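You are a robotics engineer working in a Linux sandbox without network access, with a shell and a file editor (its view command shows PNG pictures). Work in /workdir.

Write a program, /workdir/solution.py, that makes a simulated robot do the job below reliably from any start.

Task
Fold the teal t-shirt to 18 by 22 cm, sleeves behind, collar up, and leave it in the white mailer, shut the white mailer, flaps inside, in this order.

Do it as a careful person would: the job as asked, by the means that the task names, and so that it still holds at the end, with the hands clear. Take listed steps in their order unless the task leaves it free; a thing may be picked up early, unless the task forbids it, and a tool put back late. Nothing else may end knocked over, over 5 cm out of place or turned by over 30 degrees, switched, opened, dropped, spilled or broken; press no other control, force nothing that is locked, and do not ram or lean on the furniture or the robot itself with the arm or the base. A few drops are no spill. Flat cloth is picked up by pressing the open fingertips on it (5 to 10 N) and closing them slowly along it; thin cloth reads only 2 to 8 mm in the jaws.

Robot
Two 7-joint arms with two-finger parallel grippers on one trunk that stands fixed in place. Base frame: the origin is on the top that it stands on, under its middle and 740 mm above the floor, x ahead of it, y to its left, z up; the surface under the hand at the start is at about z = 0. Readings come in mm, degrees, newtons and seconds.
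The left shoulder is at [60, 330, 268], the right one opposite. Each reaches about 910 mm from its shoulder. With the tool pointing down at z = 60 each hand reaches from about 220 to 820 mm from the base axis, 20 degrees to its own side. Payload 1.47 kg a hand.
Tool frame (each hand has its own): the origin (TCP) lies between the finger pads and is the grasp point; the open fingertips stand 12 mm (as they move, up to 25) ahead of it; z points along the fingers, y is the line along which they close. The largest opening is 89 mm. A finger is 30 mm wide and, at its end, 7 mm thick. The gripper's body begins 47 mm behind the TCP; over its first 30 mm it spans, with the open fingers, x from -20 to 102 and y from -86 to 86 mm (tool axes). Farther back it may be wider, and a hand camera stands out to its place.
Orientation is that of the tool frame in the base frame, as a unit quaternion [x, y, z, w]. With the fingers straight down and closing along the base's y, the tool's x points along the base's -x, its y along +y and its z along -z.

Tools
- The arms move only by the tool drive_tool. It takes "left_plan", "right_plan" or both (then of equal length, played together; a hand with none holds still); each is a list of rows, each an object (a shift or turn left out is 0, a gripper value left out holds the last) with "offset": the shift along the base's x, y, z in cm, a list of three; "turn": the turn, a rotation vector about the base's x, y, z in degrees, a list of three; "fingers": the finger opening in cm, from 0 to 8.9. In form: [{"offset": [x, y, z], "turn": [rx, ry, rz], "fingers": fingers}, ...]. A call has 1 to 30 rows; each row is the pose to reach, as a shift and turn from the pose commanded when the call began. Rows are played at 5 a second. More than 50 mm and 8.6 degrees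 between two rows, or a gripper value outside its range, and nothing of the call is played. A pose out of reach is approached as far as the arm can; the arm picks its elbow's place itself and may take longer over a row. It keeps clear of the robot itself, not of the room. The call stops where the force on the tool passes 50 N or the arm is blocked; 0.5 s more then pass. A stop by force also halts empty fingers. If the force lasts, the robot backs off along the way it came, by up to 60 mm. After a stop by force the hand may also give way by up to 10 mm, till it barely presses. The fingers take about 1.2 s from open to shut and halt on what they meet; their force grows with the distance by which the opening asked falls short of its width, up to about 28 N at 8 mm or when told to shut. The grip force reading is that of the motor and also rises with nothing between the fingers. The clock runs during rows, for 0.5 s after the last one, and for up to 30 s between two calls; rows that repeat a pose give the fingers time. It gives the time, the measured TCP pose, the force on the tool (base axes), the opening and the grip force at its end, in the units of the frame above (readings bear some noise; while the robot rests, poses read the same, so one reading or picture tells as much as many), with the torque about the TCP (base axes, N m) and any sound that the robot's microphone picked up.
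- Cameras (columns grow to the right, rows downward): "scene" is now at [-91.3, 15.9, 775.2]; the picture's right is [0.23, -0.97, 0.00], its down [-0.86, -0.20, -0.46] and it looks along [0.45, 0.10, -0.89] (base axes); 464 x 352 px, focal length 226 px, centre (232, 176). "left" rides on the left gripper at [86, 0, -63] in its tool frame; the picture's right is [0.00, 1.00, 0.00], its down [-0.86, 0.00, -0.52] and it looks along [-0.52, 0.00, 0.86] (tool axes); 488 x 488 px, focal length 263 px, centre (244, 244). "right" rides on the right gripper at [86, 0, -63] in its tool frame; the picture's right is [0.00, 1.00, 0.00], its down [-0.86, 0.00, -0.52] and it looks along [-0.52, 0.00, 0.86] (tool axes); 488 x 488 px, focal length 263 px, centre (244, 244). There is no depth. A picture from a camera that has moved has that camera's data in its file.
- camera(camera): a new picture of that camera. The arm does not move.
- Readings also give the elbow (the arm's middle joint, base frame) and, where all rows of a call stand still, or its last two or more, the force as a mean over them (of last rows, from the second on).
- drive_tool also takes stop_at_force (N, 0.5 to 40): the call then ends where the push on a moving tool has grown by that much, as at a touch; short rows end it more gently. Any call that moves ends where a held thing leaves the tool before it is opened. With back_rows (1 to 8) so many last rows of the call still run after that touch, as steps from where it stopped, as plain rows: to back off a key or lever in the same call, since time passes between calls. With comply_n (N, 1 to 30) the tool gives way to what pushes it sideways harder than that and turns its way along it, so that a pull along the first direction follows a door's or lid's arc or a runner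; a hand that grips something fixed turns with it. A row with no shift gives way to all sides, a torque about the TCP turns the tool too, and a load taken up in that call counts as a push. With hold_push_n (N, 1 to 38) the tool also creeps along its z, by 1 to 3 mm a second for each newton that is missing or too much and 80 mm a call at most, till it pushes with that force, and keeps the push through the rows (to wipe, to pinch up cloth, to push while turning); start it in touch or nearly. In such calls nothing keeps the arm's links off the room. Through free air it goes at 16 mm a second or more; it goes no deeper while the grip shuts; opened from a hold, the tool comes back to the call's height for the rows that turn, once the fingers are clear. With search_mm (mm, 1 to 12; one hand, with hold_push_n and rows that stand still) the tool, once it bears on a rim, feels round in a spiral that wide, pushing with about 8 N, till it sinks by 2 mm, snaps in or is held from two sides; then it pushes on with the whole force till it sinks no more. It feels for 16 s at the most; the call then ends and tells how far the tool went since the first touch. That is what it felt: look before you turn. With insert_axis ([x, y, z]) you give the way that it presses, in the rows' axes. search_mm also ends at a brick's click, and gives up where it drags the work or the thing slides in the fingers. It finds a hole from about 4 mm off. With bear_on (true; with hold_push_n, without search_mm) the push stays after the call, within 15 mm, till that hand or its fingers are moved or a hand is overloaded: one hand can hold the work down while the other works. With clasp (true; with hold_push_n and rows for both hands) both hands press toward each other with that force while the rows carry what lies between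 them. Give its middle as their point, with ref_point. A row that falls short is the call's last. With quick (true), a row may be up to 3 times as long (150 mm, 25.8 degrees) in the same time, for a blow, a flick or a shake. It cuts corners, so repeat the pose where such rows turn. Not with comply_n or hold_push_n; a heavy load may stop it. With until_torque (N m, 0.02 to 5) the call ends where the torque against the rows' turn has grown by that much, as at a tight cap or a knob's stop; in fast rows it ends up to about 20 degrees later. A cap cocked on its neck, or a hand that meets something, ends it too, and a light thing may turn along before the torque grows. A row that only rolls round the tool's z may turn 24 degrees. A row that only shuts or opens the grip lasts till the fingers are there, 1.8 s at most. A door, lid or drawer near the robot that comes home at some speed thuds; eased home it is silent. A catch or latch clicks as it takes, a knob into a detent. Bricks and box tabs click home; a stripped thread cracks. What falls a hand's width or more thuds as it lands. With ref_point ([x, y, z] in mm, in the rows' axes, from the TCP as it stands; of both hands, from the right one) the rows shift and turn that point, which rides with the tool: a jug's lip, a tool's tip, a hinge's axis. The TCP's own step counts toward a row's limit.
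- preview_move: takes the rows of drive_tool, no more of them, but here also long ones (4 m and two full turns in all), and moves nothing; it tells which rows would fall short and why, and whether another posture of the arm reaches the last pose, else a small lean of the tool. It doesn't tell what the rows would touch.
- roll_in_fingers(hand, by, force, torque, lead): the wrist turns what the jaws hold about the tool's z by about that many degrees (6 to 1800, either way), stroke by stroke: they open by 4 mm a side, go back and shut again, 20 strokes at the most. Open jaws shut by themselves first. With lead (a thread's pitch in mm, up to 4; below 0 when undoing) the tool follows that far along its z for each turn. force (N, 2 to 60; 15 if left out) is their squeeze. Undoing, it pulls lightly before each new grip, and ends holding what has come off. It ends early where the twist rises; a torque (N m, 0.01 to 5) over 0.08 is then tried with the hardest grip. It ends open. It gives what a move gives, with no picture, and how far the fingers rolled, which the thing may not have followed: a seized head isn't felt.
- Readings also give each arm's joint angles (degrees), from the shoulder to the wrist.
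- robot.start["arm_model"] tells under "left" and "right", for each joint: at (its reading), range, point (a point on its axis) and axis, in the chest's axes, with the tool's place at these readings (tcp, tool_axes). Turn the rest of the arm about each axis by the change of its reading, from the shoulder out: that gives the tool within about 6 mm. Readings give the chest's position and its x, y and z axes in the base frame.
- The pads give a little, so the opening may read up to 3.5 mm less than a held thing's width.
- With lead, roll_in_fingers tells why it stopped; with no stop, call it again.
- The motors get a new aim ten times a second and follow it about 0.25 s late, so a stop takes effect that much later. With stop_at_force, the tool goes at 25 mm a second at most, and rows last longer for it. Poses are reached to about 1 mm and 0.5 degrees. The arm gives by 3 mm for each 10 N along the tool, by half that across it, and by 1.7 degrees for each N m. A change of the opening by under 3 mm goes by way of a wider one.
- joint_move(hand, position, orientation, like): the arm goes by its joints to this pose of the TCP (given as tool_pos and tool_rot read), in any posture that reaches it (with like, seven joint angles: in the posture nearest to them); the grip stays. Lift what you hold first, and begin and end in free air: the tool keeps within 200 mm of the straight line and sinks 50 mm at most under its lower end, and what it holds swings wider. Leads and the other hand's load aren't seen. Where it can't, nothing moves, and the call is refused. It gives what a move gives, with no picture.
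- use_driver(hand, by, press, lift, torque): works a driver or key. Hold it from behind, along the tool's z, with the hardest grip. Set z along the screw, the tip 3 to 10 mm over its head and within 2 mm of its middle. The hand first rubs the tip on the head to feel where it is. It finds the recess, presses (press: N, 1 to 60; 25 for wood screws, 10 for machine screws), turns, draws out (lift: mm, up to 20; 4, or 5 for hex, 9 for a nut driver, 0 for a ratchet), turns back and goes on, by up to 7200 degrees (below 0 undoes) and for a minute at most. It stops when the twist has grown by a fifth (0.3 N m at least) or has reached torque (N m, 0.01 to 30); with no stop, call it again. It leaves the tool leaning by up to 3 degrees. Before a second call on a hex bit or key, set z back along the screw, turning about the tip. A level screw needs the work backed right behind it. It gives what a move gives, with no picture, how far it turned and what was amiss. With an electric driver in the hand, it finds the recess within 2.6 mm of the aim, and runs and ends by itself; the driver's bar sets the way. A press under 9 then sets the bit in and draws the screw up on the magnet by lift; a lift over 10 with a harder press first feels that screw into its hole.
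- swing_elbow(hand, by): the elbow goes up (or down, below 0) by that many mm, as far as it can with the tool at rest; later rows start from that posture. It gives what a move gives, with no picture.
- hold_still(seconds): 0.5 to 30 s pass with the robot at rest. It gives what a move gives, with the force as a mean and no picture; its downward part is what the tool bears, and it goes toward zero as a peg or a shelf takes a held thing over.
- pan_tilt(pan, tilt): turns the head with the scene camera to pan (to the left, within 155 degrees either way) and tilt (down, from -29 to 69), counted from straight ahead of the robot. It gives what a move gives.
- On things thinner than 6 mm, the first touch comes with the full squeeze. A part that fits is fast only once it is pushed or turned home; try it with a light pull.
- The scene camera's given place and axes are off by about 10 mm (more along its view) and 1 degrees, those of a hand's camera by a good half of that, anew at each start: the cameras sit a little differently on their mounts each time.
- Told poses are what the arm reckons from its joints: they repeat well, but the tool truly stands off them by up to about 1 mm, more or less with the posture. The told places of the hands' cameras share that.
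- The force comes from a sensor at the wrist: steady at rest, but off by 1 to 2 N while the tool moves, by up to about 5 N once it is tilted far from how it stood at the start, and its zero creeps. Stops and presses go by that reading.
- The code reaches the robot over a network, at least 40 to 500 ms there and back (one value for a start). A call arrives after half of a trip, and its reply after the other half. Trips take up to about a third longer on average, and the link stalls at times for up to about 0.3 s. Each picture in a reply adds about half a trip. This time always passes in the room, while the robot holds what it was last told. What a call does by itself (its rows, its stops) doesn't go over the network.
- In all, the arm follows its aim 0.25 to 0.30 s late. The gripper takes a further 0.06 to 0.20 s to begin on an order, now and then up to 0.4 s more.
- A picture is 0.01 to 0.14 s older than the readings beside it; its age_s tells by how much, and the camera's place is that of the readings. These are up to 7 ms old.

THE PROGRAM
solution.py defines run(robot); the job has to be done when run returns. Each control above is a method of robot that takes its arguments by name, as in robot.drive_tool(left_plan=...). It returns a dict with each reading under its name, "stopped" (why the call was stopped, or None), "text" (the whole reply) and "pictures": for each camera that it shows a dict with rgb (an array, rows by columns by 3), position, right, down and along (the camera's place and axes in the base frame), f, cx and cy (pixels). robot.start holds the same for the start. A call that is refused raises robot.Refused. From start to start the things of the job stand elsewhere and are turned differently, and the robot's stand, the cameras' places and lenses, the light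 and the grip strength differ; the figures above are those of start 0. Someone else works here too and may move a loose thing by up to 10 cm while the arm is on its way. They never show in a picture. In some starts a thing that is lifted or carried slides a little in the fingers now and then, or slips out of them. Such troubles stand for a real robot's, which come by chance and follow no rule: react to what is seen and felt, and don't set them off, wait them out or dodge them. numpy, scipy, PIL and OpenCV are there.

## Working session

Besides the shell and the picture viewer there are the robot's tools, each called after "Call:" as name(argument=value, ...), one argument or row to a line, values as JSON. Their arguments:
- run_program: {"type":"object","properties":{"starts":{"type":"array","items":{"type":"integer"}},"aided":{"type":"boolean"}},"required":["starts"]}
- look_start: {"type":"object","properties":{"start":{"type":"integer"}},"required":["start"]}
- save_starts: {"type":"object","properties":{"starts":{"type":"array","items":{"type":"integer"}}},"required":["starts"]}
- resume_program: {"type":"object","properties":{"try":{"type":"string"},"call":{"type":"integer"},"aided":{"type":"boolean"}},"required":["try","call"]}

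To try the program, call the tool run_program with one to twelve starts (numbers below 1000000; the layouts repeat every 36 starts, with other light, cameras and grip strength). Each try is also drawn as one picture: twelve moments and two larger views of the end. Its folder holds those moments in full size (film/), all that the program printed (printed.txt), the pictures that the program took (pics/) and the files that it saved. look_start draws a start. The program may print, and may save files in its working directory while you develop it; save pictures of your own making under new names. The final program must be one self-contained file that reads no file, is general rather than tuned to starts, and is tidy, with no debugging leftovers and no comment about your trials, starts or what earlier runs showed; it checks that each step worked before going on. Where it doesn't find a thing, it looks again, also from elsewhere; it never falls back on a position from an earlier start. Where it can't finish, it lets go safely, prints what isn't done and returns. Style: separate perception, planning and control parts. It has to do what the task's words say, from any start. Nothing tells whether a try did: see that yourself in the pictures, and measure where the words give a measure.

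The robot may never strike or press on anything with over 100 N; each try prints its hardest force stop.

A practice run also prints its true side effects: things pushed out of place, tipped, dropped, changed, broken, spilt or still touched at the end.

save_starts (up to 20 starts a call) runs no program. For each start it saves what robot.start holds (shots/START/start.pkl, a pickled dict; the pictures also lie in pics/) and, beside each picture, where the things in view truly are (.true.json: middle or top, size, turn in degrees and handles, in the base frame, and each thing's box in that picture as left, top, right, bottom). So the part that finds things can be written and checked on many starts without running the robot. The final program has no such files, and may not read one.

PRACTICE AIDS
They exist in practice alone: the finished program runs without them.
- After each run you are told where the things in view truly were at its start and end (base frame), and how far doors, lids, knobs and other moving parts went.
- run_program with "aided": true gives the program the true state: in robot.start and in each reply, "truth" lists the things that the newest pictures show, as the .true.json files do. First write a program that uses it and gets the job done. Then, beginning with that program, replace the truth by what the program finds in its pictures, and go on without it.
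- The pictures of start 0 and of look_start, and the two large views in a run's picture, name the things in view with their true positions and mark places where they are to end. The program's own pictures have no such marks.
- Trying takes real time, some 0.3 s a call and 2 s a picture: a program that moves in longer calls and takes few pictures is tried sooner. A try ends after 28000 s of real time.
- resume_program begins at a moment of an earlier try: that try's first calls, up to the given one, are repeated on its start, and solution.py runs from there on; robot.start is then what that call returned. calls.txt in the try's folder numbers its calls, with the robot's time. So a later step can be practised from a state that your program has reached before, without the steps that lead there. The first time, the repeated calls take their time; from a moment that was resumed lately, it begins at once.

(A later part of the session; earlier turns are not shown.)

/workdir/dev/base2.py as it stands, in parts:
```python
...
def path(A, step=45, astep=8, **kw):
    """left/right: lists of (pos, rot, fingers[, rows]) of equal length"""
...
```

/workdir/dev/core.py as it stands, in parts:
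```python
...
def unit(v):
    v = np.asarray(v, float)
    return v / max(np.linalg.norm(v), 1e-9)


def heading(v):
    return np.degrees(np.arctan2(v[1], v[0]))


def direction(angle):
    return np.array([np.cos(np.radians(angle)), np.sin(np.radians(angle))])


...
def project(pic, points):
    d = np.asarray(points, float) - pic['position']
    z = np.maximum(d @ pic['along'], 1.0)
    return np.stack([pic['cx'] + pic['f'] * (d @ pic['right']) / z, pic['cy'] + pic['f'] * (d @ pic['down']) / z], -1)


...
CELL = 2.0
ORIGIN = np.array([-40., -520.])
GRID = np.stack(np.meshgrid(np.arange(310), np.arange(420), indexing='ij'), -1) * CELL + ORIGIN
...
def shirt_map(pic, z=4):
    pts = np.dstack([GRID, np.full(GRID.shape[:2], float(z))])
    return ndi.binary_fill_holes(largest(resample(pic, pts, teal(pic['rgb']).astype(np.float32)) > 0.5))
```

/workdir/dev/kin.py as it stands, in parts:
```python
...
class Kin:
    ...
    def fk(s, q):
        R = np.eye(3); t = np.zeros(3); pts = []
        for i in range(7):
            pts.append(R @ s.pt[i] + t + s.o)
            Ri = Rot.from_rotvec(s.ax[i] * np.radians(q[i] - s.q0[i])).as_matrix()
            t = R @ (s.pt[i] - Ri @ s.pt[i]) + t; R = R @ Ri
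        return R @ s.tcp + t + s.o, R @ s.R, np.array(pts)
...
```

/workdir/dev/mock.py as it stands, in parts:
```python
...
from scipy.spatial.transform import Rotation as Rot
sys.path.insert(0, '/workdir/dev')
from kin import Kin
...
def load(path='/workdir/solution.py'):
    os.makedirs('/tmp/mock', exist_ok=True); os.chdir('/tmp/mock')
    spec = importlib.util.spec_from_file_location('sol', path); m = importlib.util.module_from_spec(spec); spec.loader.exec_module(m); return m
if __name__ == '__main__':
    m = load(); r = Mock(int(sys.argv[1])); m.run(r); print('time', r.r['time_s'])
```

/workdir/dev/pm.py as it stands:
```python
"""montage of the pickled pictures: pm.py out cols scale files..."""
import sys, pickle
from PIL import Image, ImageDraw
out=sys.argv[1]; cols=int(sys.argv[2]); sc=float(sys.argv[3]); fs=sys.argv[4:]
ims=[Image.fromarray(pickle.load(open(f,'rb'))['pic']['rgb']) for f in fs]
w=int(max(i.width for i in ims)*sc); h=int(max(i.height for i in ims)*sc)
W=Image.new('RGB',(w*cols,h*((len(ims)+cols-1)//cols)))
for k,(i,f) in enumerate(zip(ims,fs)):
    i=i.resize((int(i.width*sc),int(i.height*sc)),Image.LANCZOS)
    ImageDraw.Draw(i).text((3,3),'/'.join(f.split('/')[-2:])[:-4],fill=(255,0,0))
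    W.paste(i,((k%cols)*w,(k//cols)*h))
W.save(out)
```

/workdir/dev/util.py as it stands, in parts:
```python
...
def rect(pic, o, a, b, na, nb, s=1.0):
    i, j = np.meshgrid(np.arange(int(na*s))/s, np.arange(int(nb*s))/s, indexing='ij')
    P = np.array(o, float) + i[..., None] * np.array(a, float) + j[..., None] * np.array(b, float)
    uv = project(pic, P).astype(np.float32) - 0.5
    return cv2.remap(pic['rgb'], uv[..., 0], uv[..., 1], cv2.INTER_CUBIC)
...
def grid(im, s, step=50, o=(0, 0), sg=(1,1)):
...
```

View /workdir/pics/m.png

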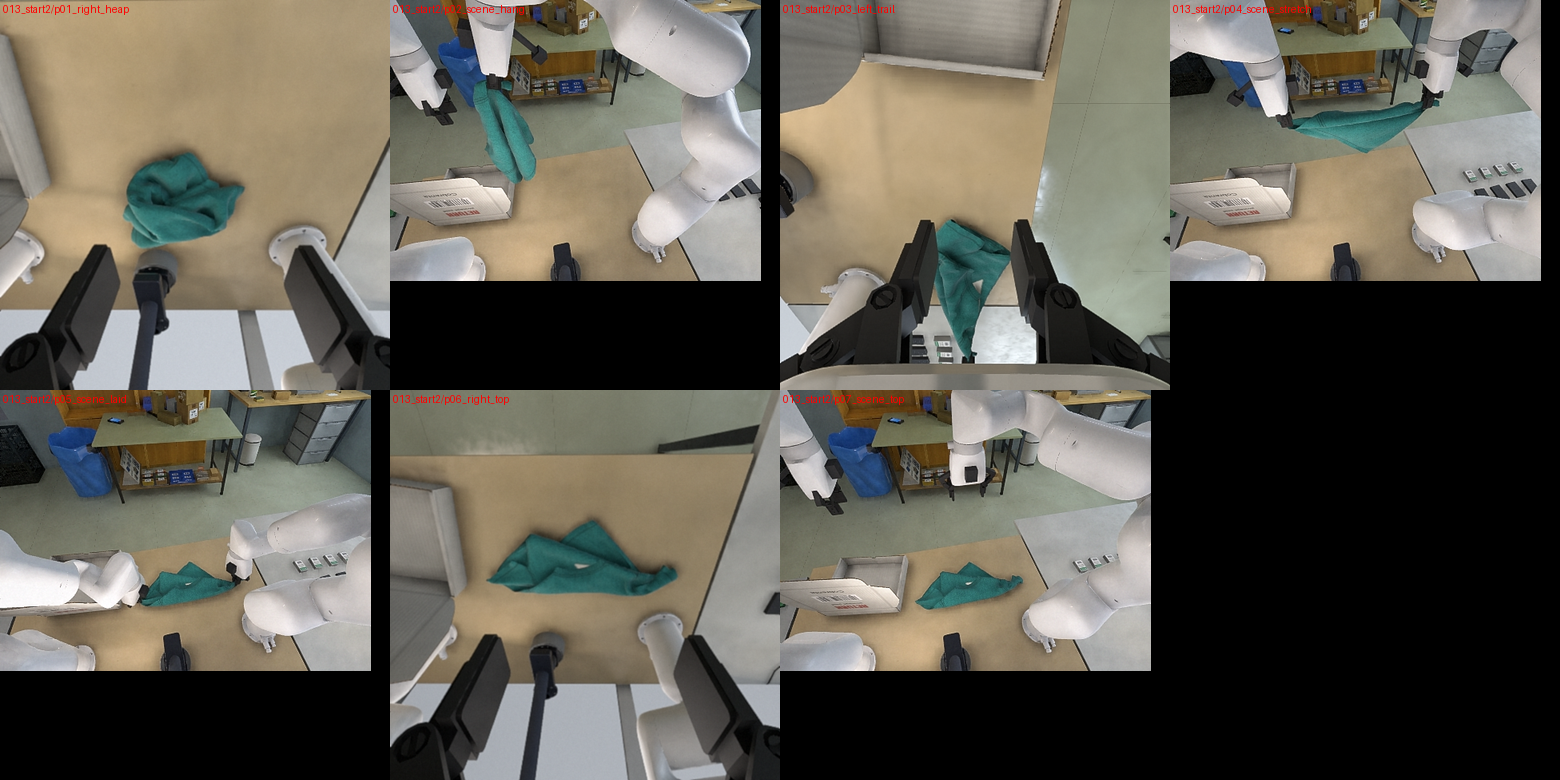

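View /workdir/pics/m2.png

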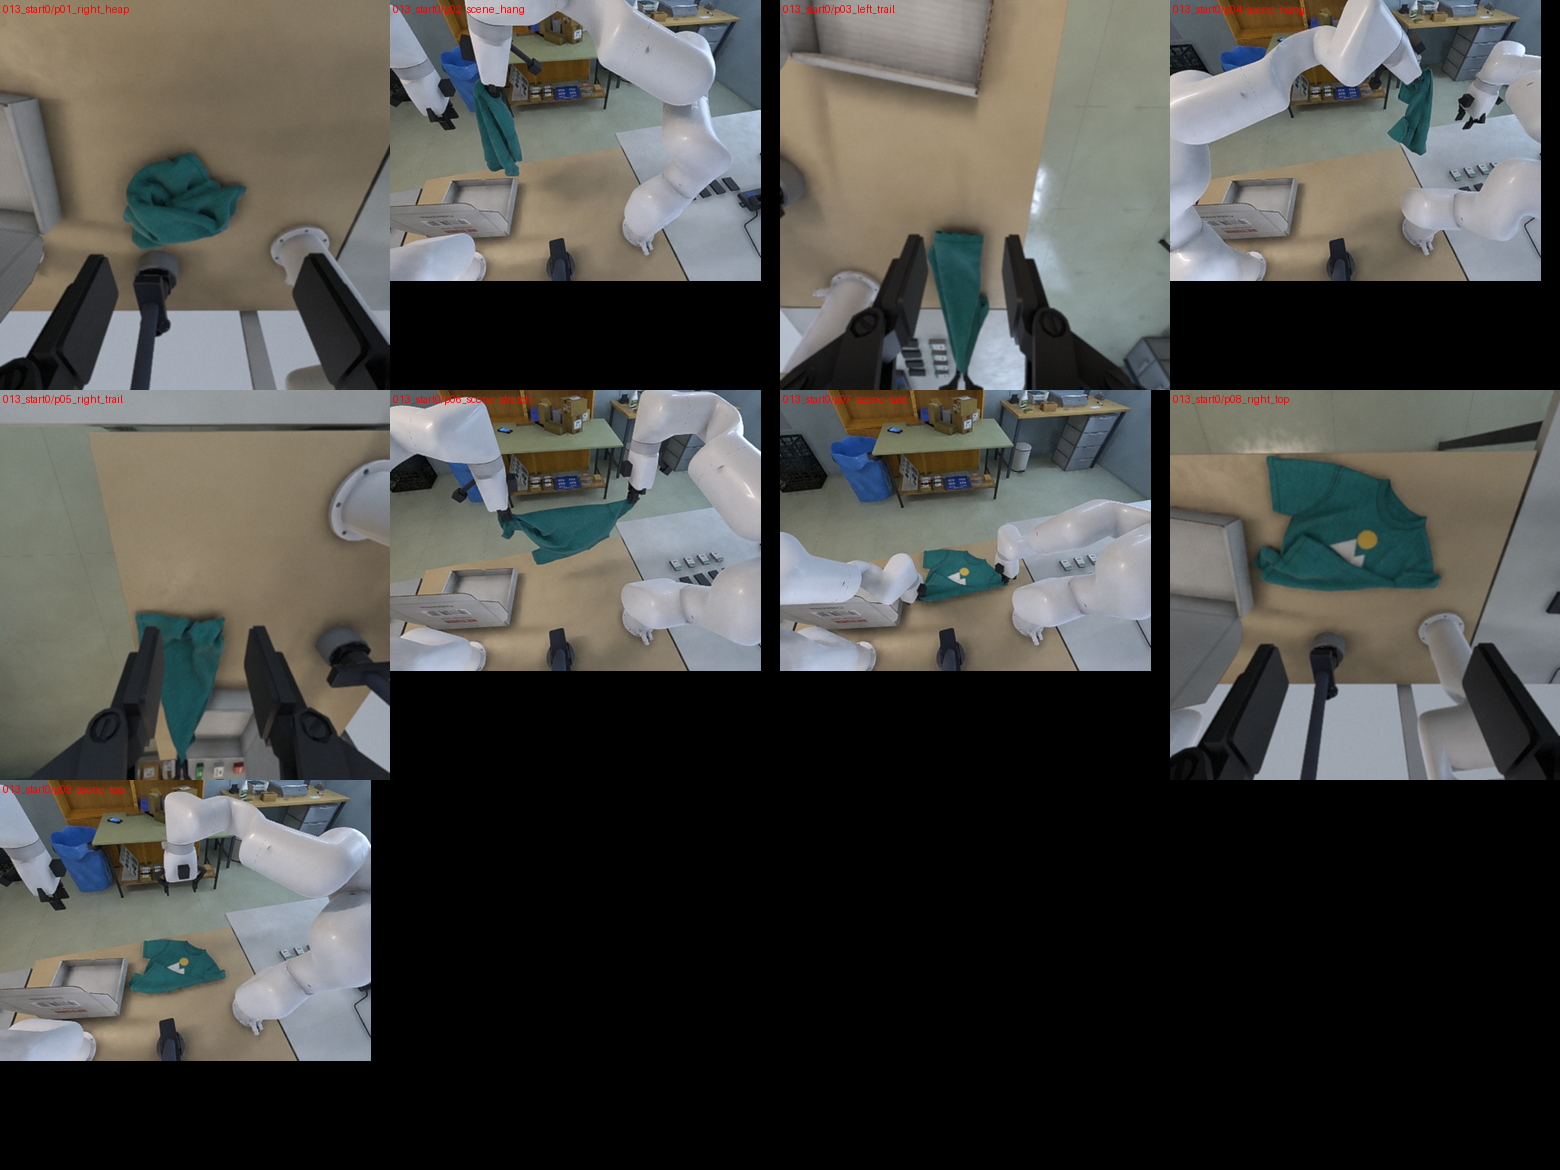

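```bash
cd /workdir && python3 dev/pm.py pics/m.png 2 1.6 runs/013_start0/p08*.pkl runs/013_start5/p08*.pkl runs/013_start4/p06*.pkl runs/013_start4/p03*.pkl; python3 - <<'E'
import pickle
d=pickle.load(open('/workdir/runs/013_start0/p08_right_top.pkl','rb'))
for t in d['truth']:
    if 'shirt' in t['name']: print(t)
E
```

```text
{'name': 'teal t-shirt', 'centre': [301.0, -56.0, 7.0], 'corners': [[488.0, 64.0, 11.0], [239.0, 136.0, 9.0], [205.0, -286.0, 11.0], [378.0, -245.0, 2.0]], 'top_z': 36.0, 'own_corners': [[273.0, 148.0, 2.0], [349.0, 21.0, 13.0], [237.0, -298.0, 13.0], [492.0, 52.0, 11.0]], 'lies_open': 0.6, 'neck': [404.0, -195.0, 2.0]}
```

View /workdir/pics/m.png

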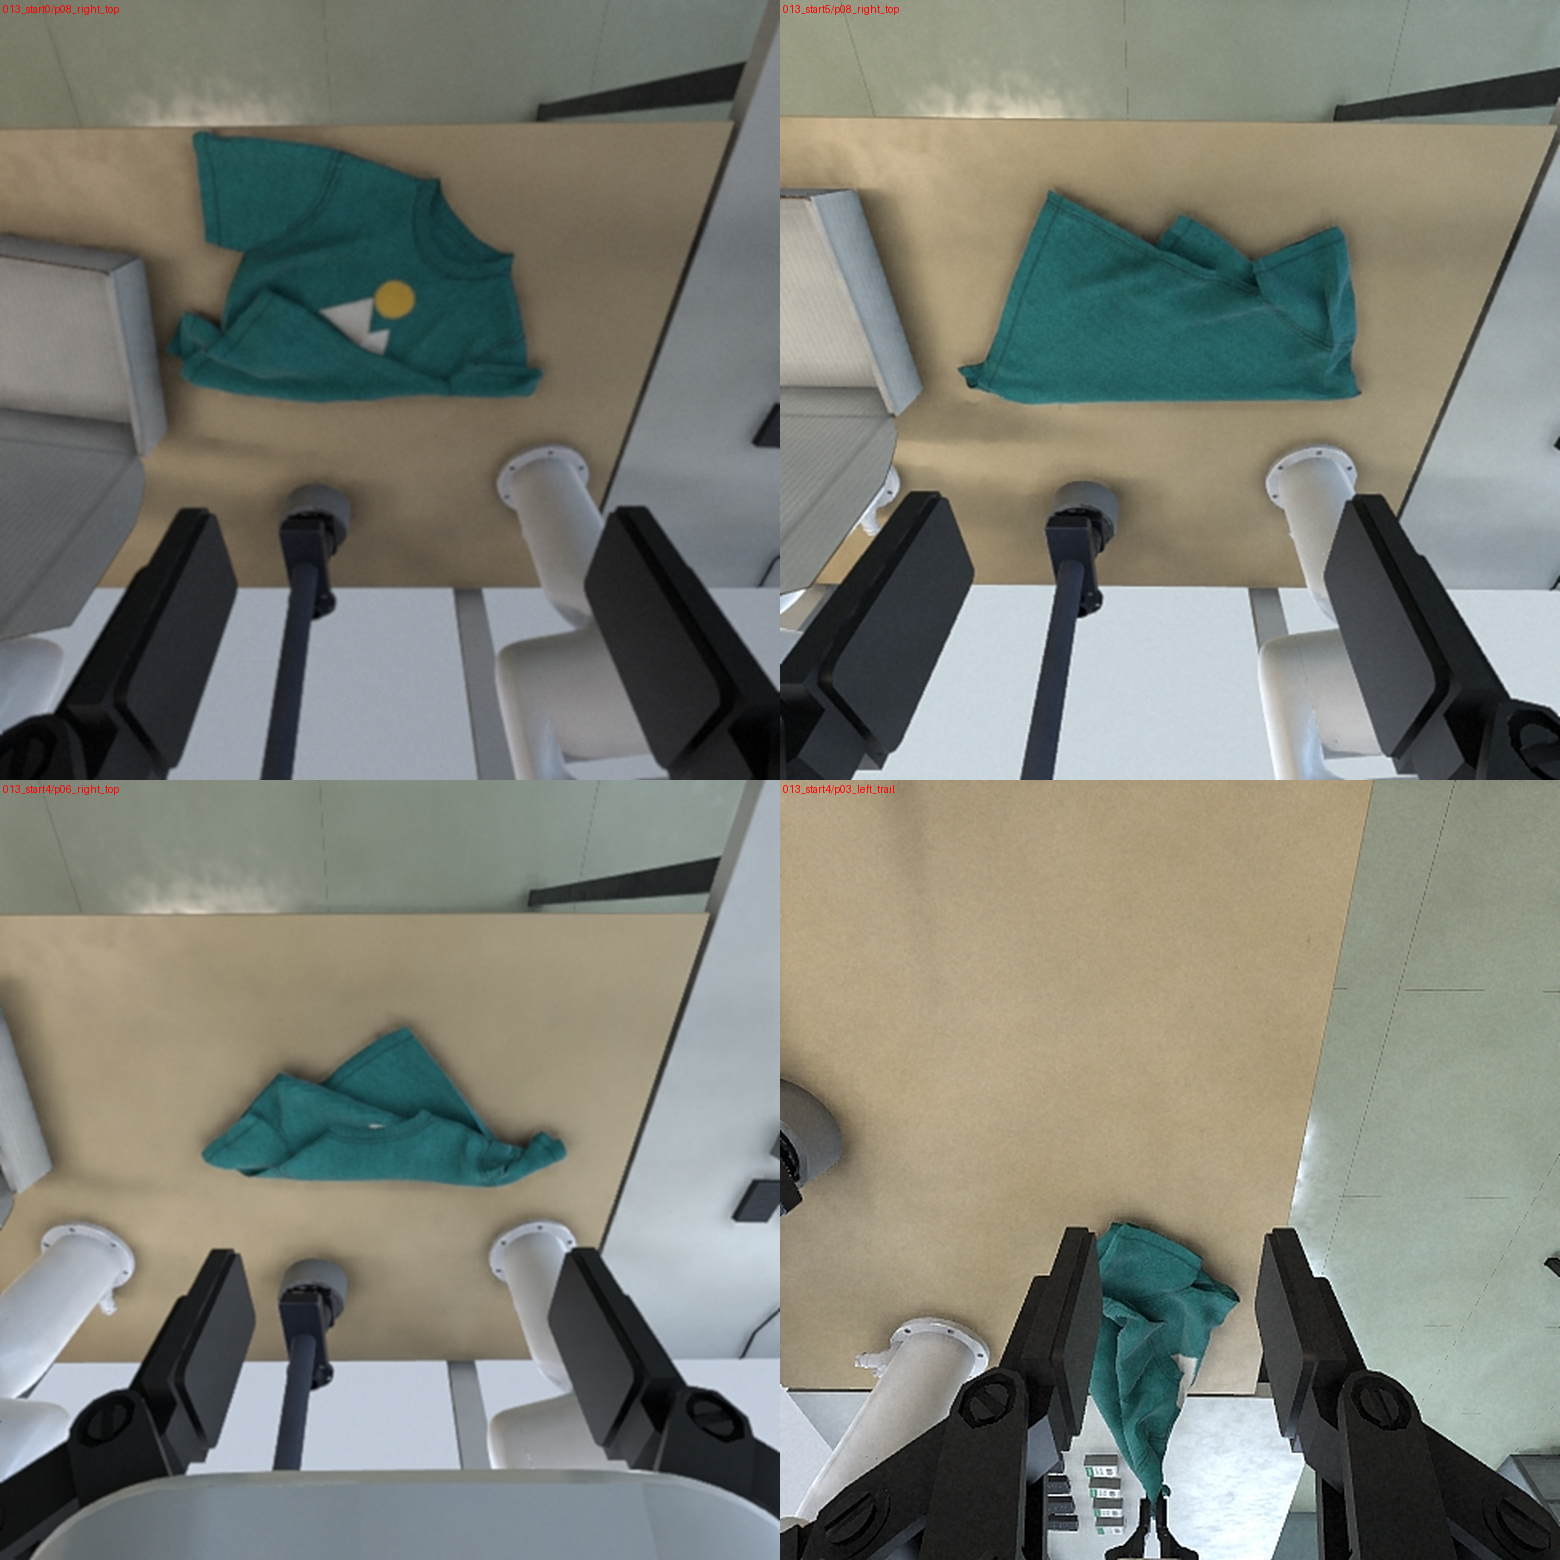

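```bash
cd /workdir && cat > dev/rect.py <<'E'
"""rectified top views: rect.py out cols scale files..."""
import sys, pickle, numpy as np, cv2
sys.path.insert(0,'/workdir/dev')
from core import project
def top(d, sc=1.0, z=3, x0=60, x1=540, y0=-460, y1=220):
    pic=d['pic']
    xs=np.arange(x1,x0,-1/sc); ys=np.arange(y1,y0,-1/sc)
    X,Y=np.meshgrid(xs,ys,indexing='ij')
    uv=project(pic,np.dstack([X,Y,np.full(X.shape,z)])).astype(np.float32)-.5
    im=cv2.remap(pic['rgb'],uv[...,0],uv[...,1],cv2.INTER_CUBIC)
    im=np.ascontiguousarray(np.clip(255*(im/255.)**0.8,0,255).astype(np.uint8))
    P=lambda p:(int((y1-p[1])*sc),int((x1-p[0])*sc))
    for x in range(int(np.ceil(x0/100))*100,x1,100):
        for y in range(int(np.ceil(y0/100))*100,y1,100):
            cv2.drawMarker(im,P((x,y)),(255,255,0),cv2.MARKER_CROSS,7)
    for t in d.get('truth') or []:
        if 'shirt' in t['name']:
            for i,c in enumerate(t['own_corners']+[t['neck']]):
                cv2.circle(im,P(c),2,(255,0,0),-1); cv2.putText(im,'01234'[i],(P(c)[0]+3,P(c)[1]-3),0,.45,(255,0,0),1)
    return im
if __name__=='__main__':
    out=sys.argv[1]; cols=int(sys.argv[2]); sc=float(sys.argv[3]); ims=[]
    for f in sys.argv[4:]:
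        im=top(pickle.load(open(f,'rb')),sc); cv2.putText(im,'/'.join(f.split('/')[-2:])[:-4],(3,12),0,.42,(255,0,0),1); ims.append(im)
    while len(ims)%cols: ims.append(ims[0]*0)
    cv2.imwrite(out,np.vstack([np.hstack(ims[i:i+cols]) for i in range(0,len(ims),cols)])[...,::-1])
E
python3 dev/rect.py pics/m.png 2 1.3 runs/013_start0/p08*.pkl runs/013_start5/p08*.pkl runs/013_start4/p06*.pkl runs/013_start2/p06*.pkl
```

```text
(no output)
```

View /workdir/pics/m.png

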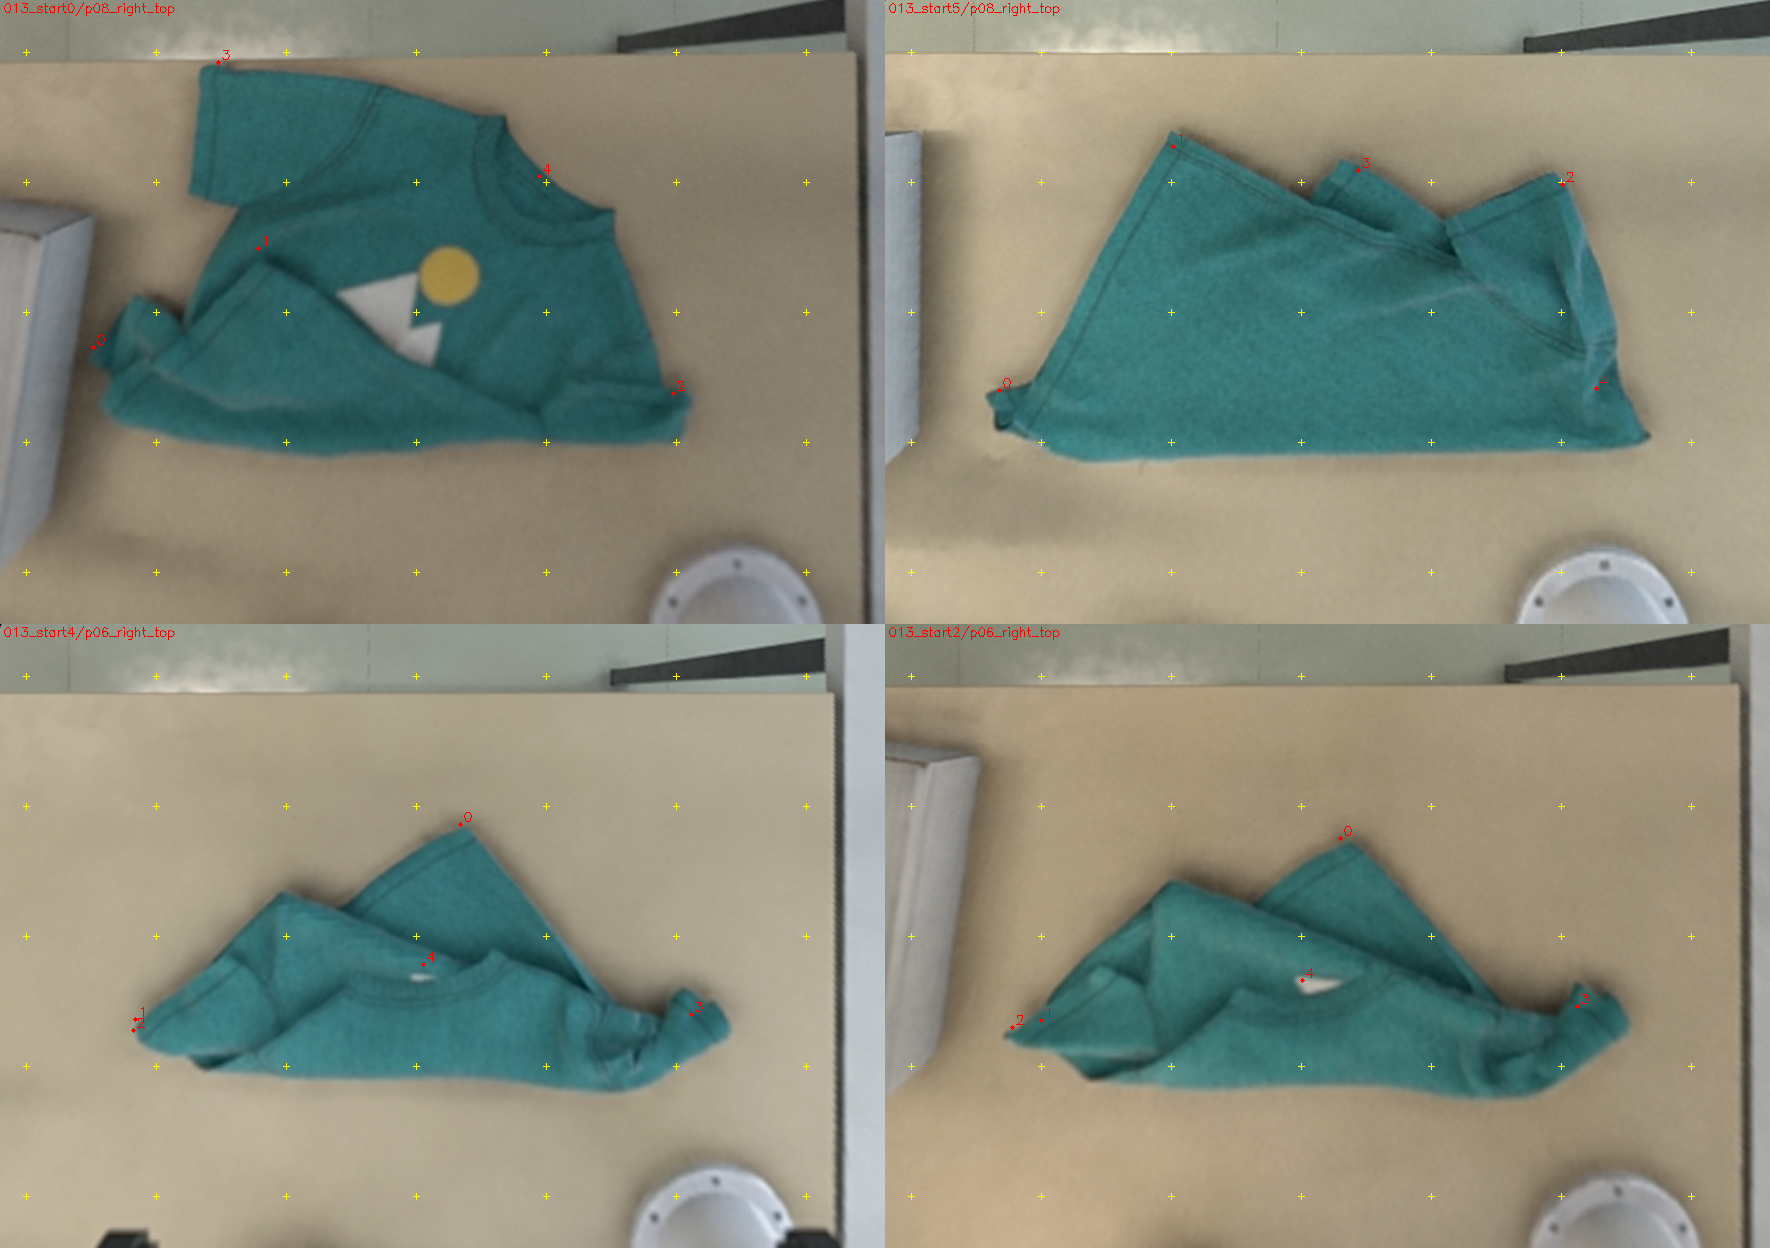

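```bash
cd /workdir && which gcc cc g++ clang tcc; cat > dev/fit.py <<'E'


# The flat shirt: u across from its middle line, v down from the collar's tips.
HALF = np.array([[0, 12], [30, 9], [55, 0], [140, 45], [245, 130], [188, 208], [148, 188], [148, 450]], float)
PATTERN = np.vstack([HALF, HALF[:0:-1] * [-1, 1]])


def along_outline(polygon, n):
    closed = np.vstack([polygon, polygon[:1]])
    s = np.r_[0, np.cumsum(np.linalg.norm(np.diff(closed, axis=0), axis=1))]
    t = np.linspace(0, s[-1], n, endpoint=False)
    return np.c_[np.interp(t, s, closed[:, 0]), np.interp(t, s, closed[:, 1])]


class Field:
    """Signed distance (negative inside) to the edge of a mask on a grid."""

    def __init__(self, mask, origin):
        self.values = CELL * np.where(mask, 0.5 - ndi.distance_transform_edt(mask), ndi.distance_transform_edt(~mask) - 0.5)
        self.origin = origin

    def __call__(self, points, order=1):
        cells = np.moveaxis((np.asarray(points, float) - self.origin) / CELL, -1, 0)
        return ndi.map_coordinates(self.values, cells.reshape(2, -1), order=order, mode='nearest').reshape(cells.shape[1:])


def pattern_field():
    origin = np.array([-400., -150.])
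    mask = np.zeros((400, 380), np.uint8)
    cv2.fillPoly(mask, [np.round((PATTERN - origin)[:, ::-1] / CELL * 16).astype(np.int32)], 1, shift=4)
    return Field(mask > 0, origin)


PATTERN_FIELD = pattern_field()
PATTERN_EDGE = along_outline(PATTERN, 90)
MIDDLE = np.array([0., 215.])


def turn2(points, angle):
    c, s = np.cos(np.radians(angle)), np.sin(np.radians(angle))
    return np.stack([c * points[..., 0] - s * points[..., 1], s * points[..., 0] + c * points[..., 1]], -1)


class Lie:
    """The pattern laid on the table and folded along a line; the cloth lies where normal . p > offset."""

    def __init__(self, x, y, angle, fold_angle, fold_offset):
        self.params = x, y, angle, fold_angle, fold_offset
        self.centre, self.angle = np.stack([x, y], -1), angle
        self.normal, self.offset = direction(fold_angle), fold_offset

    def depth(self, p):
        return p @ self.normal - self.offset

    def mirror(self, p):
        return p - 2 * self.depth(p)[..., None] * self.normal

    def spread(self, q):
        return turn2(np.asarray(q, float) - MIDDLE, self.angle) + self.centre

    def place(self, q):
        p = self.spread(q)
        return p - 2 * np.minimum(self.depth(p), 0)[..., None] * self.normal

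    def on_pattern(self, p):
        return turn2(p - self.centre, -self.angle) + MIDDLE

    def misfit(self, outline, field, order=1):
        layers = np.minimum(PATTERN_FIELD(self.on_pattern(outline), order), PATTERN_FIELD(self.on_pattern(self.mirror(outline)), order))
        return np.concatenate([np.maximum(layers, -self.depth(outline)), np.maximum(field(self.place(PATTERN_EDGE), order), 0)], -1)


def outline_of(mask):
    contour = max(cv2.findContours(mask.astype(np.uint8), cv2.RETR_EXTERNAL, cv2.CHAIN_APPROX_NONE)[0], key=len)
    return contour[:, 0, ::-1] * CELL + ORIGIN


def straight_edges(outline):
    """(normal heading, offset) of the longest sides of the outline's hull."""
    hull = cv2.approxPolyDP(cv2.convexHull(outline.astype(np.float32)), 12, True)[:, 0]
    edges = []
    for a, b in zip(hull, np.roll(hull, -1, 0)):
        normal = turn2(unit(b - a), 90)
        normal = normal if (outline.mean(0) - a) @ normal > 0 else -normal
        edges.append((np.linalg.norm(b - a), heading(normal), a @ normal))
    return [e[1:] for e in sorted(edges, reverse=True)[:4]]


def penalty(misfit):
    return np.log1p((misfit / 8) ** 2).mean(-1)


def fit_lie(mask):
    outline = outline_of(mask)
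    field, edge = Field(mask, ORIGIN), along_outline(outline, 110)
    centre = GRID[mask].mean(0)
    found = []
    for fold_angle, fold_offset in straight_edges(outline):
        normal = direction(fold_angle)
        depth = centre @ normal - fold_offset
        side, inward, angle = [g.ravel() for g in np.meshgrid(np.arange(-75, 76, 15.), np.arange(-depth, 16, 15.), np.arange(0, 360, 6.))]
        xy = centre + side[:, None] * turn2(normal, 90) + inward[:, None] * normal
        cost = np.log1p((Lie(xy[:, :1], xy[:, 1:], angle[:, None], fold_angle, fold_offset).misfit(edge[::2], field, 0) / 16) ** 2).mean(-1)
        for _ in range(3):
            i = np.argmin(cost)
            cost[np.abs((angle - angle[i] + 180) % 360 - 180) < 20] = np.inf
            best = least_squares(lambda v: Lie(*v).misfit(edge, field), [*xy[i], angle[i], fold_angle, fold_offset],
                                 loss='cauchy', f_scale=8, x_scale=[4, 4, 1, 1, 4], max_nfev=25)
            found.append((penalty(best.fun), Lie(*best.x)))
    return sorted(found, key=lambda f: f[0])
E
cat > dev/tfit.py <<'E'
import sys, pickle, time
exec(open('/workdir/dev/core.py').read()+open('/workdir/dev/fit.py').read())
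sys.path.insert(0,'/workdir/dev')
from rect import top
ims=[]; sc=0.8
for f in sys.argv[1:]:
    d=pickle.load(open(f,'rb')); t=time.process_time()
    m=shirt_map(d['pic']); r=fit_lie(m)
    print(f, '%.1fs area %.0f'%(time.process_time()-t, m.sum()*4/100), ['%.2f/%.0f'%(c,l.angle) for c,l in r[:6]])
    im=top(d,sc); l=r[0][1]
    P=l.place(along_outline(PATTERN,400))
    cv2.polylines(im,[np.c_[(220-P[:,1])*sc,(540-P[:,0])*sc].astype(np.int32)],True,(255,255,255),1)
    ims.append(im)
while len(ims)%3: ims.append(ims[0]*0)
cv2.imwrite('/workdir/pics/m.png',np.vstack([np.hstack(ims[i:i+3]) for i in range(0,len(ims),3)])[...,::-1])
E
python3 dev/tfit.py runs/013_start0/p08*.pkl runs/013_start5/p08*.pkl runs/013_start4/p06*.pkl runs/013_start2/p06*.pkl runs/013_start0/p09*.pkl runs/013_start5/p09*.pkl
```

```text
runs/013_start0/p08_right_top.pkl 0.5s area 919 ['0.37/48', '0.69/269', '0.89/144', '1.12/256', '1.13/90', '1.16/5']
runs/013_start5/p08_right_top.pkl 0.5s area 867 ['0.32/336', '0.33/25', '0.45/189', '1.08/90', '1.08/260', '1.16/279']
runs/013_start4/p06_right_top.pkl 0.4s area 491 ['1.59/17', '1.72/160', '1.78/158', '1.79/255', '1.79/262', '1.80/291']
runs/013_start2/p06_right_top.pkl 0.4s area 517 ['1.48/12', '1.48/12', '1.48/12', '1.62/-2', '1.65/164', '1.71/159']
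runs/013_start0/p09_scene_top.pkl 0.5s area 791 ['0.79/44', '0.94/94', '0.94/265', '1.14/249', '1.14/248', '1.16/90']
runs/013_start5/p09_scene_top.pkl 0.5s area 795 ['0.62/180', '0.68/335', '0.70/29', '1.16/258', '1.16/255', '1.21/279']which: no gcc in (/usr/local/sbin:/usr/local/bin:/usr/sbin:/usr/bin:/sbin:/bin)
which: no cc in (/usr/local/sbin:/usr/local/bin:/usr/sbin:/usr/bin:/sbin:/bin)
which: no g++ in (/usr/local/sbin:/usr/local/bin:/usr/sbin:/usr/bin:/sbin:/bin)
which: no clang in (/usr/local/sbin:/usr/local/bin:/usr/sbin:/usr/bin:/sbin:/bin)
which: no tcc in (/usr/local/sbin:/usr/local/bin:/usr/sbin:/usr/bin:/sbin:/bin)
```

View /workdir/pics/m.png

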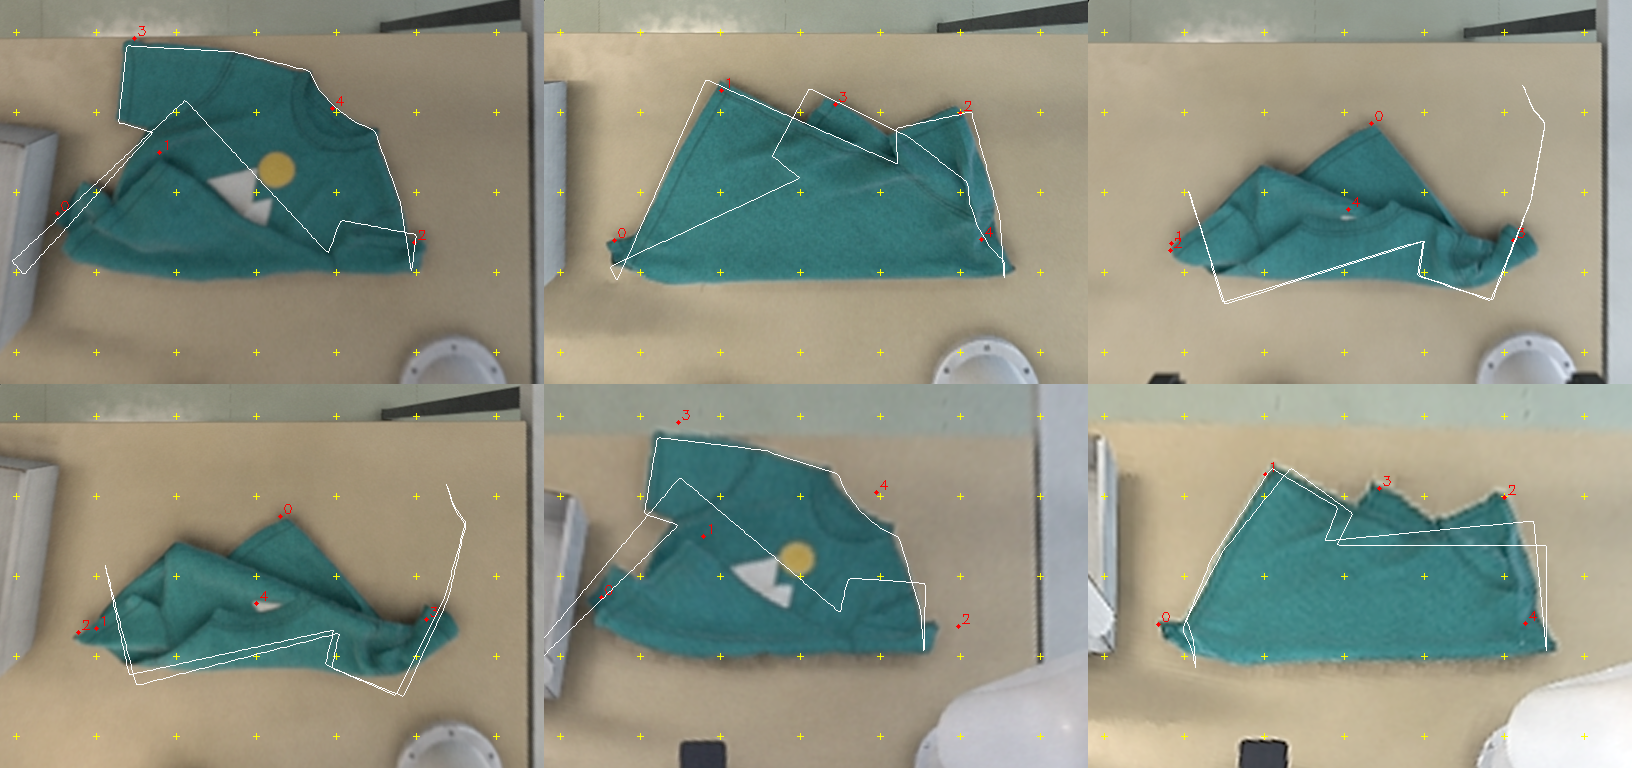

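```bash
cd /workdir && cat dev/kin.py && cat dev/mbase.py && cat dev/e9.py && python3 - <<'E'
import pickle,numpy as np
fs=[[pickle.load(open('/workdir/shots/%d/start.pkl'%k,'rb'))['pictures'][c]['f'] for c in ('left','right')] for k in range(40)]
print(np.min(fs),np.max(fs))
s=pickle.load(open('/workdir/shots/0/start.pkl','rb'))
print([j['range'] for j in s['arm_model']['right']['joints']] if 'joints' in s['arm_model']['right'] else s['arm_model']['right'].keys())
E
```

```text
import numpy as np
from scipy.spatial.transform import Rotation as Rot
from scipy.optimize import least_squares
class Kin:
    def __init__(s, start, hand):
        m = start['arm_model'][hand]
        s.q0 = np.array(m['at']); s.rng = np.array(m['range']); s.pt = np.array(m['point']); s.ax = np.array(m['axis'])
        s.ax /= np.linalg.norm(s.ax, axis=1)[:, None]
        s.tcp = np.array(m['tcp']); s.R = np.array(m['tool_axes']).T
        s.o = np.array(start['chest position'])
    def fk(s, q):
        R = np.eye(3); t = np.zeros(3); pts = []
        for i in range(7):
            pts.append(R @ s.pt[i] + t + s.o)
            Ri = Rot.from_rotvec(s.ax[i] * np.radians(q[i] - s.q0[i])).as_matrix()
            t = R @ (s.pt[i] - Ri @ s.pt[i]) + t; R = R @ Ri
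        return R @ s.tcp + t + s.o, R @ s.R, np.array(pts)
    def ik(s, p, rot, like, w=(1,0.1,1,0.1,0.1,0.1,0.1)):
        like = np.array(like, float)
        def res(q):
            P, R, _ = s.fk(q)
            return np.r_[P - p, 200 * Rot.from_matrix(R @ rot.as_matrix().T).as_rotvec(), 0.02 * np.array(w) * (q - like)]
        r = least_squares(res, np.clip(like, s.rng[:, 0] + 1, s.rng[:, 1] - 1), bounds=(s.rng[:, 0], s.rng[:, 1]))
        return r.x, np.linalg.norm(r.fun[:6])
class Box:
    def __init__(s, c, yaw):
        a = np.radians(yaw - 90); s.c = np.array([c[0], c[1], 0.]); s.X = np.array([np.cos(a), np.sin(a), 0]); s.Y = np.array([-np.sin(a), np.cos(a), 0]); s.Z = np.array([0, 0, 1.])
        s.h = s.c - 114 * s.X + 60 * s.Z
    def ax(s, phi):
        a = np.radians(phi); return np.sin(a) * s.X + np.cos(a) * s.Z, np.cos(a) * s.X - np.sin(a) * s.Z
    def p(s, phi, S, Y, N):
        u, n = s.ax(phi); return s.h + S * u + Y * s.Y + N * n
    def v(s, phi, S, Y, N):
        u, n = s.ax(phi); return S * u + Y * s.Y + N * n
    def w(s, X, Y, Z): return s.c + X * s.X + Y * s.Y + Z * s.Z
def tq(r): log('      T', r['left_ft_torque'], r['right_ft_torque'], 'elb', r['left_elbow'], r['right_elbow'], [l for l in r['text'].split('\n') if 'sound' in l or 'heard' in l])
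def side(B, h, phi, tilt=None):
    if h == 'right':
        t = np.radians(12 if tilt is None else tilt); return frame(B.v(phi, -np.sin(t), np.cos(t), 0), B.v(phi, 1, 0, 0))
    t = np.radians(30 if tilt is None else tilt); return frame(B.v(phi, -np.sin(t), -np.cos(t), 0), B.v(phi, -1, 0, 0))
def fold_rows(crease, out, n, R, o=46, rad=34):
    """crease point, direction of the flat flap, lid normal -> poses of the sweep by the front finger"""
    def at(a, b): return crease + a * out + (b - o / 2 - 3.5) * n - R.apply([0, 0, 23])
    P = [at(rad + 45, -22), at(rad, -22), at(rad, -9)]
    for th in (20, 40, 60, 80, 100, 120):
        t = np.radians(th); P.append(at(rad * np.cos(t), rad * np.sin(t) - 5 * np.cos(t)))
    P.append(at(-32, 30)); P.append(at(-42, 30))
    return P
def turned(c, axis, ang, p, R):
    q = Rot.from_rotvec(np.asarray(axis) * np.radians(ang)); return c + q.apply(p - c), q * R
def tip_at(crease, out, n, R, th, r, W=14, back=0):
    t = np.radians(th); e = np.cos(t) * out + np.sin(t) * n; m = -np.sin(t) * out + np.cos(t) * n
    return crease + r * e - (W / 2 * abs(np.cos(t)) + 1.5 + back) * m - R.apply([0, 0, 24])
def run(robot):
    k = which(robot)
    A = Arms(robot); home(A); B = Box((320, 380), 90)
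    robot.pan_tilt(pan=38, tilt=55)
    def look(*cams):
        for c in cams or ('right',): snap(A, c, 'm'); parts(A)
    def go(tag, **kw): tq(brief(path(A, **kw), tag))
    PH = 14
    far2 = {6: 0, 8: 0, 10: 0, 11: 160}[k]; near = {6: 100, 8: 112, 10: 112, 11: 100}[k]
    def rgrip(phi): return B.p(phi, 140, -137, 0), side(B, 'right', phi)
    p, R = rgrip(0)
    u, n = B.ax(PH)
    Rl = side(B, 'left', PH, 25); cl = B.p(PH, 150, 132, 0); pl = cl + 18 * B.Y - Rl.apply([0, 0, 24])
    go('near', left=[([380, 560, 450], tool(-110), 40), (pl - Rl.apply([0, 0, 80]), Rl)], right=[([380, -50, 300], tool(-120), 40), (p - R.apply([0, 0, 110]), R)])
    go('grip', step=30, right=[(p, R), (None, None, 0)])
    go('lid', right=[rgrip(t) for t in (5, 10, PH)]); look()
    # far wing
    go('lgrip', step=30, left=[(pl, Rl), (None, None, 0)])
    ax = np.cross(B.Y, n)
    for a, b in ((0, 40), (40, 120)):
        go('turn%d' % b, left=[turned(cl, ax, t, pl, Rl) for t in np.arange(a + 8, b + 1, 8)])
    q, Rq = turned(cl, ax, 64, pl, Rl)
    go('ease', left=[turned(cl, ax, t, pl, Rl) for t in np.arange(112, 63, -8)] + [(None, None, 24), (q - Rq.apply([0, 0, 60]), None, None, 2)]); look()
    if far2:
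        Rl2 = side(B, 'left', PH, 15); c2 = B.p(PH, 160, 132, 0)
        go('stage2', step=25, left=[(tip_at(c2, B.Y, n, Rl2, 60, 34) + 40 * B.Y, Rl2, 0)] + [(tip_at(c2, B.Y, n, Rl2, t, 34), Rl2) for t in np.linspace(60, far2, 9)]); look()
        go('back', step=25, left=[(tip_at(c2, B.Y, n, Rl2, t, 34), Rl2) for t in np.linspace(far2, 60, 5)] + [(tip_at(c2, B.Y, n, Rl2, 60, 34) + 40 * B.Y,)]); look()
    else:
        Rl2 = side(B, 'left', PH, 15); c2 = B.p(PH, 150, 132, 0)
        def at2(a, b, o=50): return c2 + a * B.Y + (b - o / 2 - 3.5) * n - Rl2.apply([0, 0, 23])
        go('stage2', step=15, left=[(at2(55, 30), Rl2, 50), (at2(20, 30), Rl2), (at2(0, 33), Rl2), (at2(-20, 31), Rl2), (at2(-34, 25), Rl2), (at2(-42, 22), Rl2)]); look()
        pp = c2 - 42 * B.Y + 3.5 * n - Rl2.apply([0, 0, 24])
        go('pinch', left=[(pp, Rl2, 0), (None, None, 0)]); look()
        go('free', step=25, left=[(pp + 30 * n, Rl2, 76, 5), (pp + 30 * n + 85 * B.Y,)]); look()
    # tuck flap
    Rt = frame(-u, B.Y); ct = B.p(PH, 224, -65, 0); pt = ct + (14 + 24) * u
    go('to tuck', left=[(B.p(PH, 330, 200, 30), Rt, 36), (pt + 70 * u, Rt), (pt, Rt, None, 3), (None, None, 0)])
    ax = np.cross(u, n)
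    for a, b in ((0, 40), (40, 96)):
        go('turn%d' % b, left=[turned(ct, ax, t, pt, Rt) for t in np.arange(a + 8, b + 1, 8)])
    q, Rq = turned(ct, ax, 48, pt, Rt)
    go('ease', left=[turned(ct, ax, t, pt, Rt) for t in np.arange(88, 47, -8)] + [(None, None, 24), (q - Rq.apply([0, 0, 60]), None, None, 2)]); look()
    o = 50
    def at(a, b, o=o): return ct + a * u + (b - o / 2 - 3.5) * n - Rt.apply([0, 0, 23])
    go('stage2', step=15, left=[(at(55, 33), Rt, o), (at(25, 33), Rt), (at(0, 38), Rt), (at(-20, 36), Rt), (at(-36, 28), Rt), (at(-44, 24), Rt)]); look()
    def lpinch(phi): return B.p(phi, 224 - 21, -65, 3.5), frame(-B.ax(phi)[0], B.Y)
    go('pinch', left=[lpinch(PH) + (0,), (None, None, 0)]); look()
    # near wing
    Rr = side(B, 'right', PH); cr = B.p(PH, 150, -132, 0)
    P = lambda t, r=34, back=0: (tip_at(cr, -B.Y, n, Rr, t, r, back=back), Rr)
    go('roff', step=25, right=[(None, None, 20), P(0, 70, -7), P(0, 70, 14) + (0,), P(0, 34, 12)])
    go('sweep', step=12, right=[P(0, 34, 0), P(20, 37), P(40, 41), P(60, 40), P(80, 36)]); look('left')
    go('sweep', step=12, right=[P(t) for t in np.linspace(90, near, 5)]); look()
    def P2(phi, t, r=34): return tip_at(B.p(phi, 150, -132, 0), -B.Y, B.ax(phi)[1], side(B, 'right', PH), t, r), side(B, 'right', PH)
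    for a, b in ((PH, 34), (34, 42), (42, 50)):
        ts = np.arange(a + 4, b + 1, 4)
        r = path(A, left=[lpinch(t) for t in ts], right=[P2(t, 102) for t in ts]); tq(brief(r, 'lower%d' % b)); look()
        if r['stopped']: return
    go('back', step=25, right=[(P2(50, 102)[0] - 50 * B.Y,)]); look()
    r = path(A, left=[lpinch(t) for t in (54, 58, 62)]); tq(brief(r, 'lower62')); look()
    if r['stopped']: return
    Rp = frame(B.Y * 0.9 - B.Z * 0.42, B.Z)
    def press(phi, gap=0): return B.p(phi, 140, -112, -10 - gap) - Rp.apply([0, 0, 24]), Rp
    go('press', step=25, right=[(press(62, 40)[0] - 60 * B.Y, Rp), press(62, 40), press(62)])
    p, R = lpinch(62)
    go('release', step=25, left=[(p + 38 * B.ax(62)[1], R, 86, 5), (p + 38 * B.ax(62)[1] + 80 * B.ax(62)[0], R), (B.w(170, 60, 260), tool(-150))]); look('left')
    for a, b in ((62, 74), (74, 80), (80, 91)):
        go('shut%d' % b, right=[press(t) for t in np.linspace(a, b, 5)]); look('left')
    go('off', step=25, right=[press(90, 60)]); look('left')
    robot.hold_still(seconds=10); look('left', 'scene')
262.6 262.6
dict_keys(['at', 'range', 'point', 'axis', 'slides', 'tcp', 'tool_axes'])
```

```bash
cd /workdir && python3 - <<'E'
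import pickle,numpy as np,sys
sys.path.insert(0,'dev')
from kin import Kin
s=pickle.load(open('/workdir/shots/0/start.pkl','rb'))
m=s['arm_model']['right']; print(m['range'])
K=Kin(s,'right')
for q4 in (0,5,10,20,30,40,60):
    p,R,pts=K.fk([0,0,0,q4,0,q4,0]); print(q4, np.linalg.norm(pts[5]-pts[1]).round(), p.round())
E
grep -h '!!' runs/*/log.txt | cut -c1-150 | sort | uniq -c | sort -rn | head -20
```

```text
[[-175.0, 175.0], [-116.0, 118.0], [-175.0, 175.0], [-3.0, 181.0], [-175.0, 175.0], [-95.0, 178.0], [-175.0, 175.0]]
0 636.0 [ -41. -330. 1150.]
5 641.0 [  33. -330. 1165.]
10 645.0 [ 109. -330. 1170.]
20 649.0 [ 257. -330. 1147.]
30 648.0 [ 392. -330. 1086.]
40 642.0 [ 503. -330.  991.]
60 615.0 [ 622. -330.  742.]
      1    !! the right upper arm leant on something, up to 37 N
      1    !! the right upper arm leant on something, up to 32 N
      1    !! the right upper arm leant on something, up to 31 N
      1    !! the right upper arm leant on something, up to 30 N
      1    !! the right upper arm leant on something, up to 24 N
      1    !! the right forearm leant on something, up to 64 N
      1    !! the left wrist leant on something, up to 32 N
      1    !! the left wrist leant on something, up to 21 N
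      1    !! the left wrist leant on something, up to 19 N
      1    !! the left wrist leant on something, up to 16 N
```

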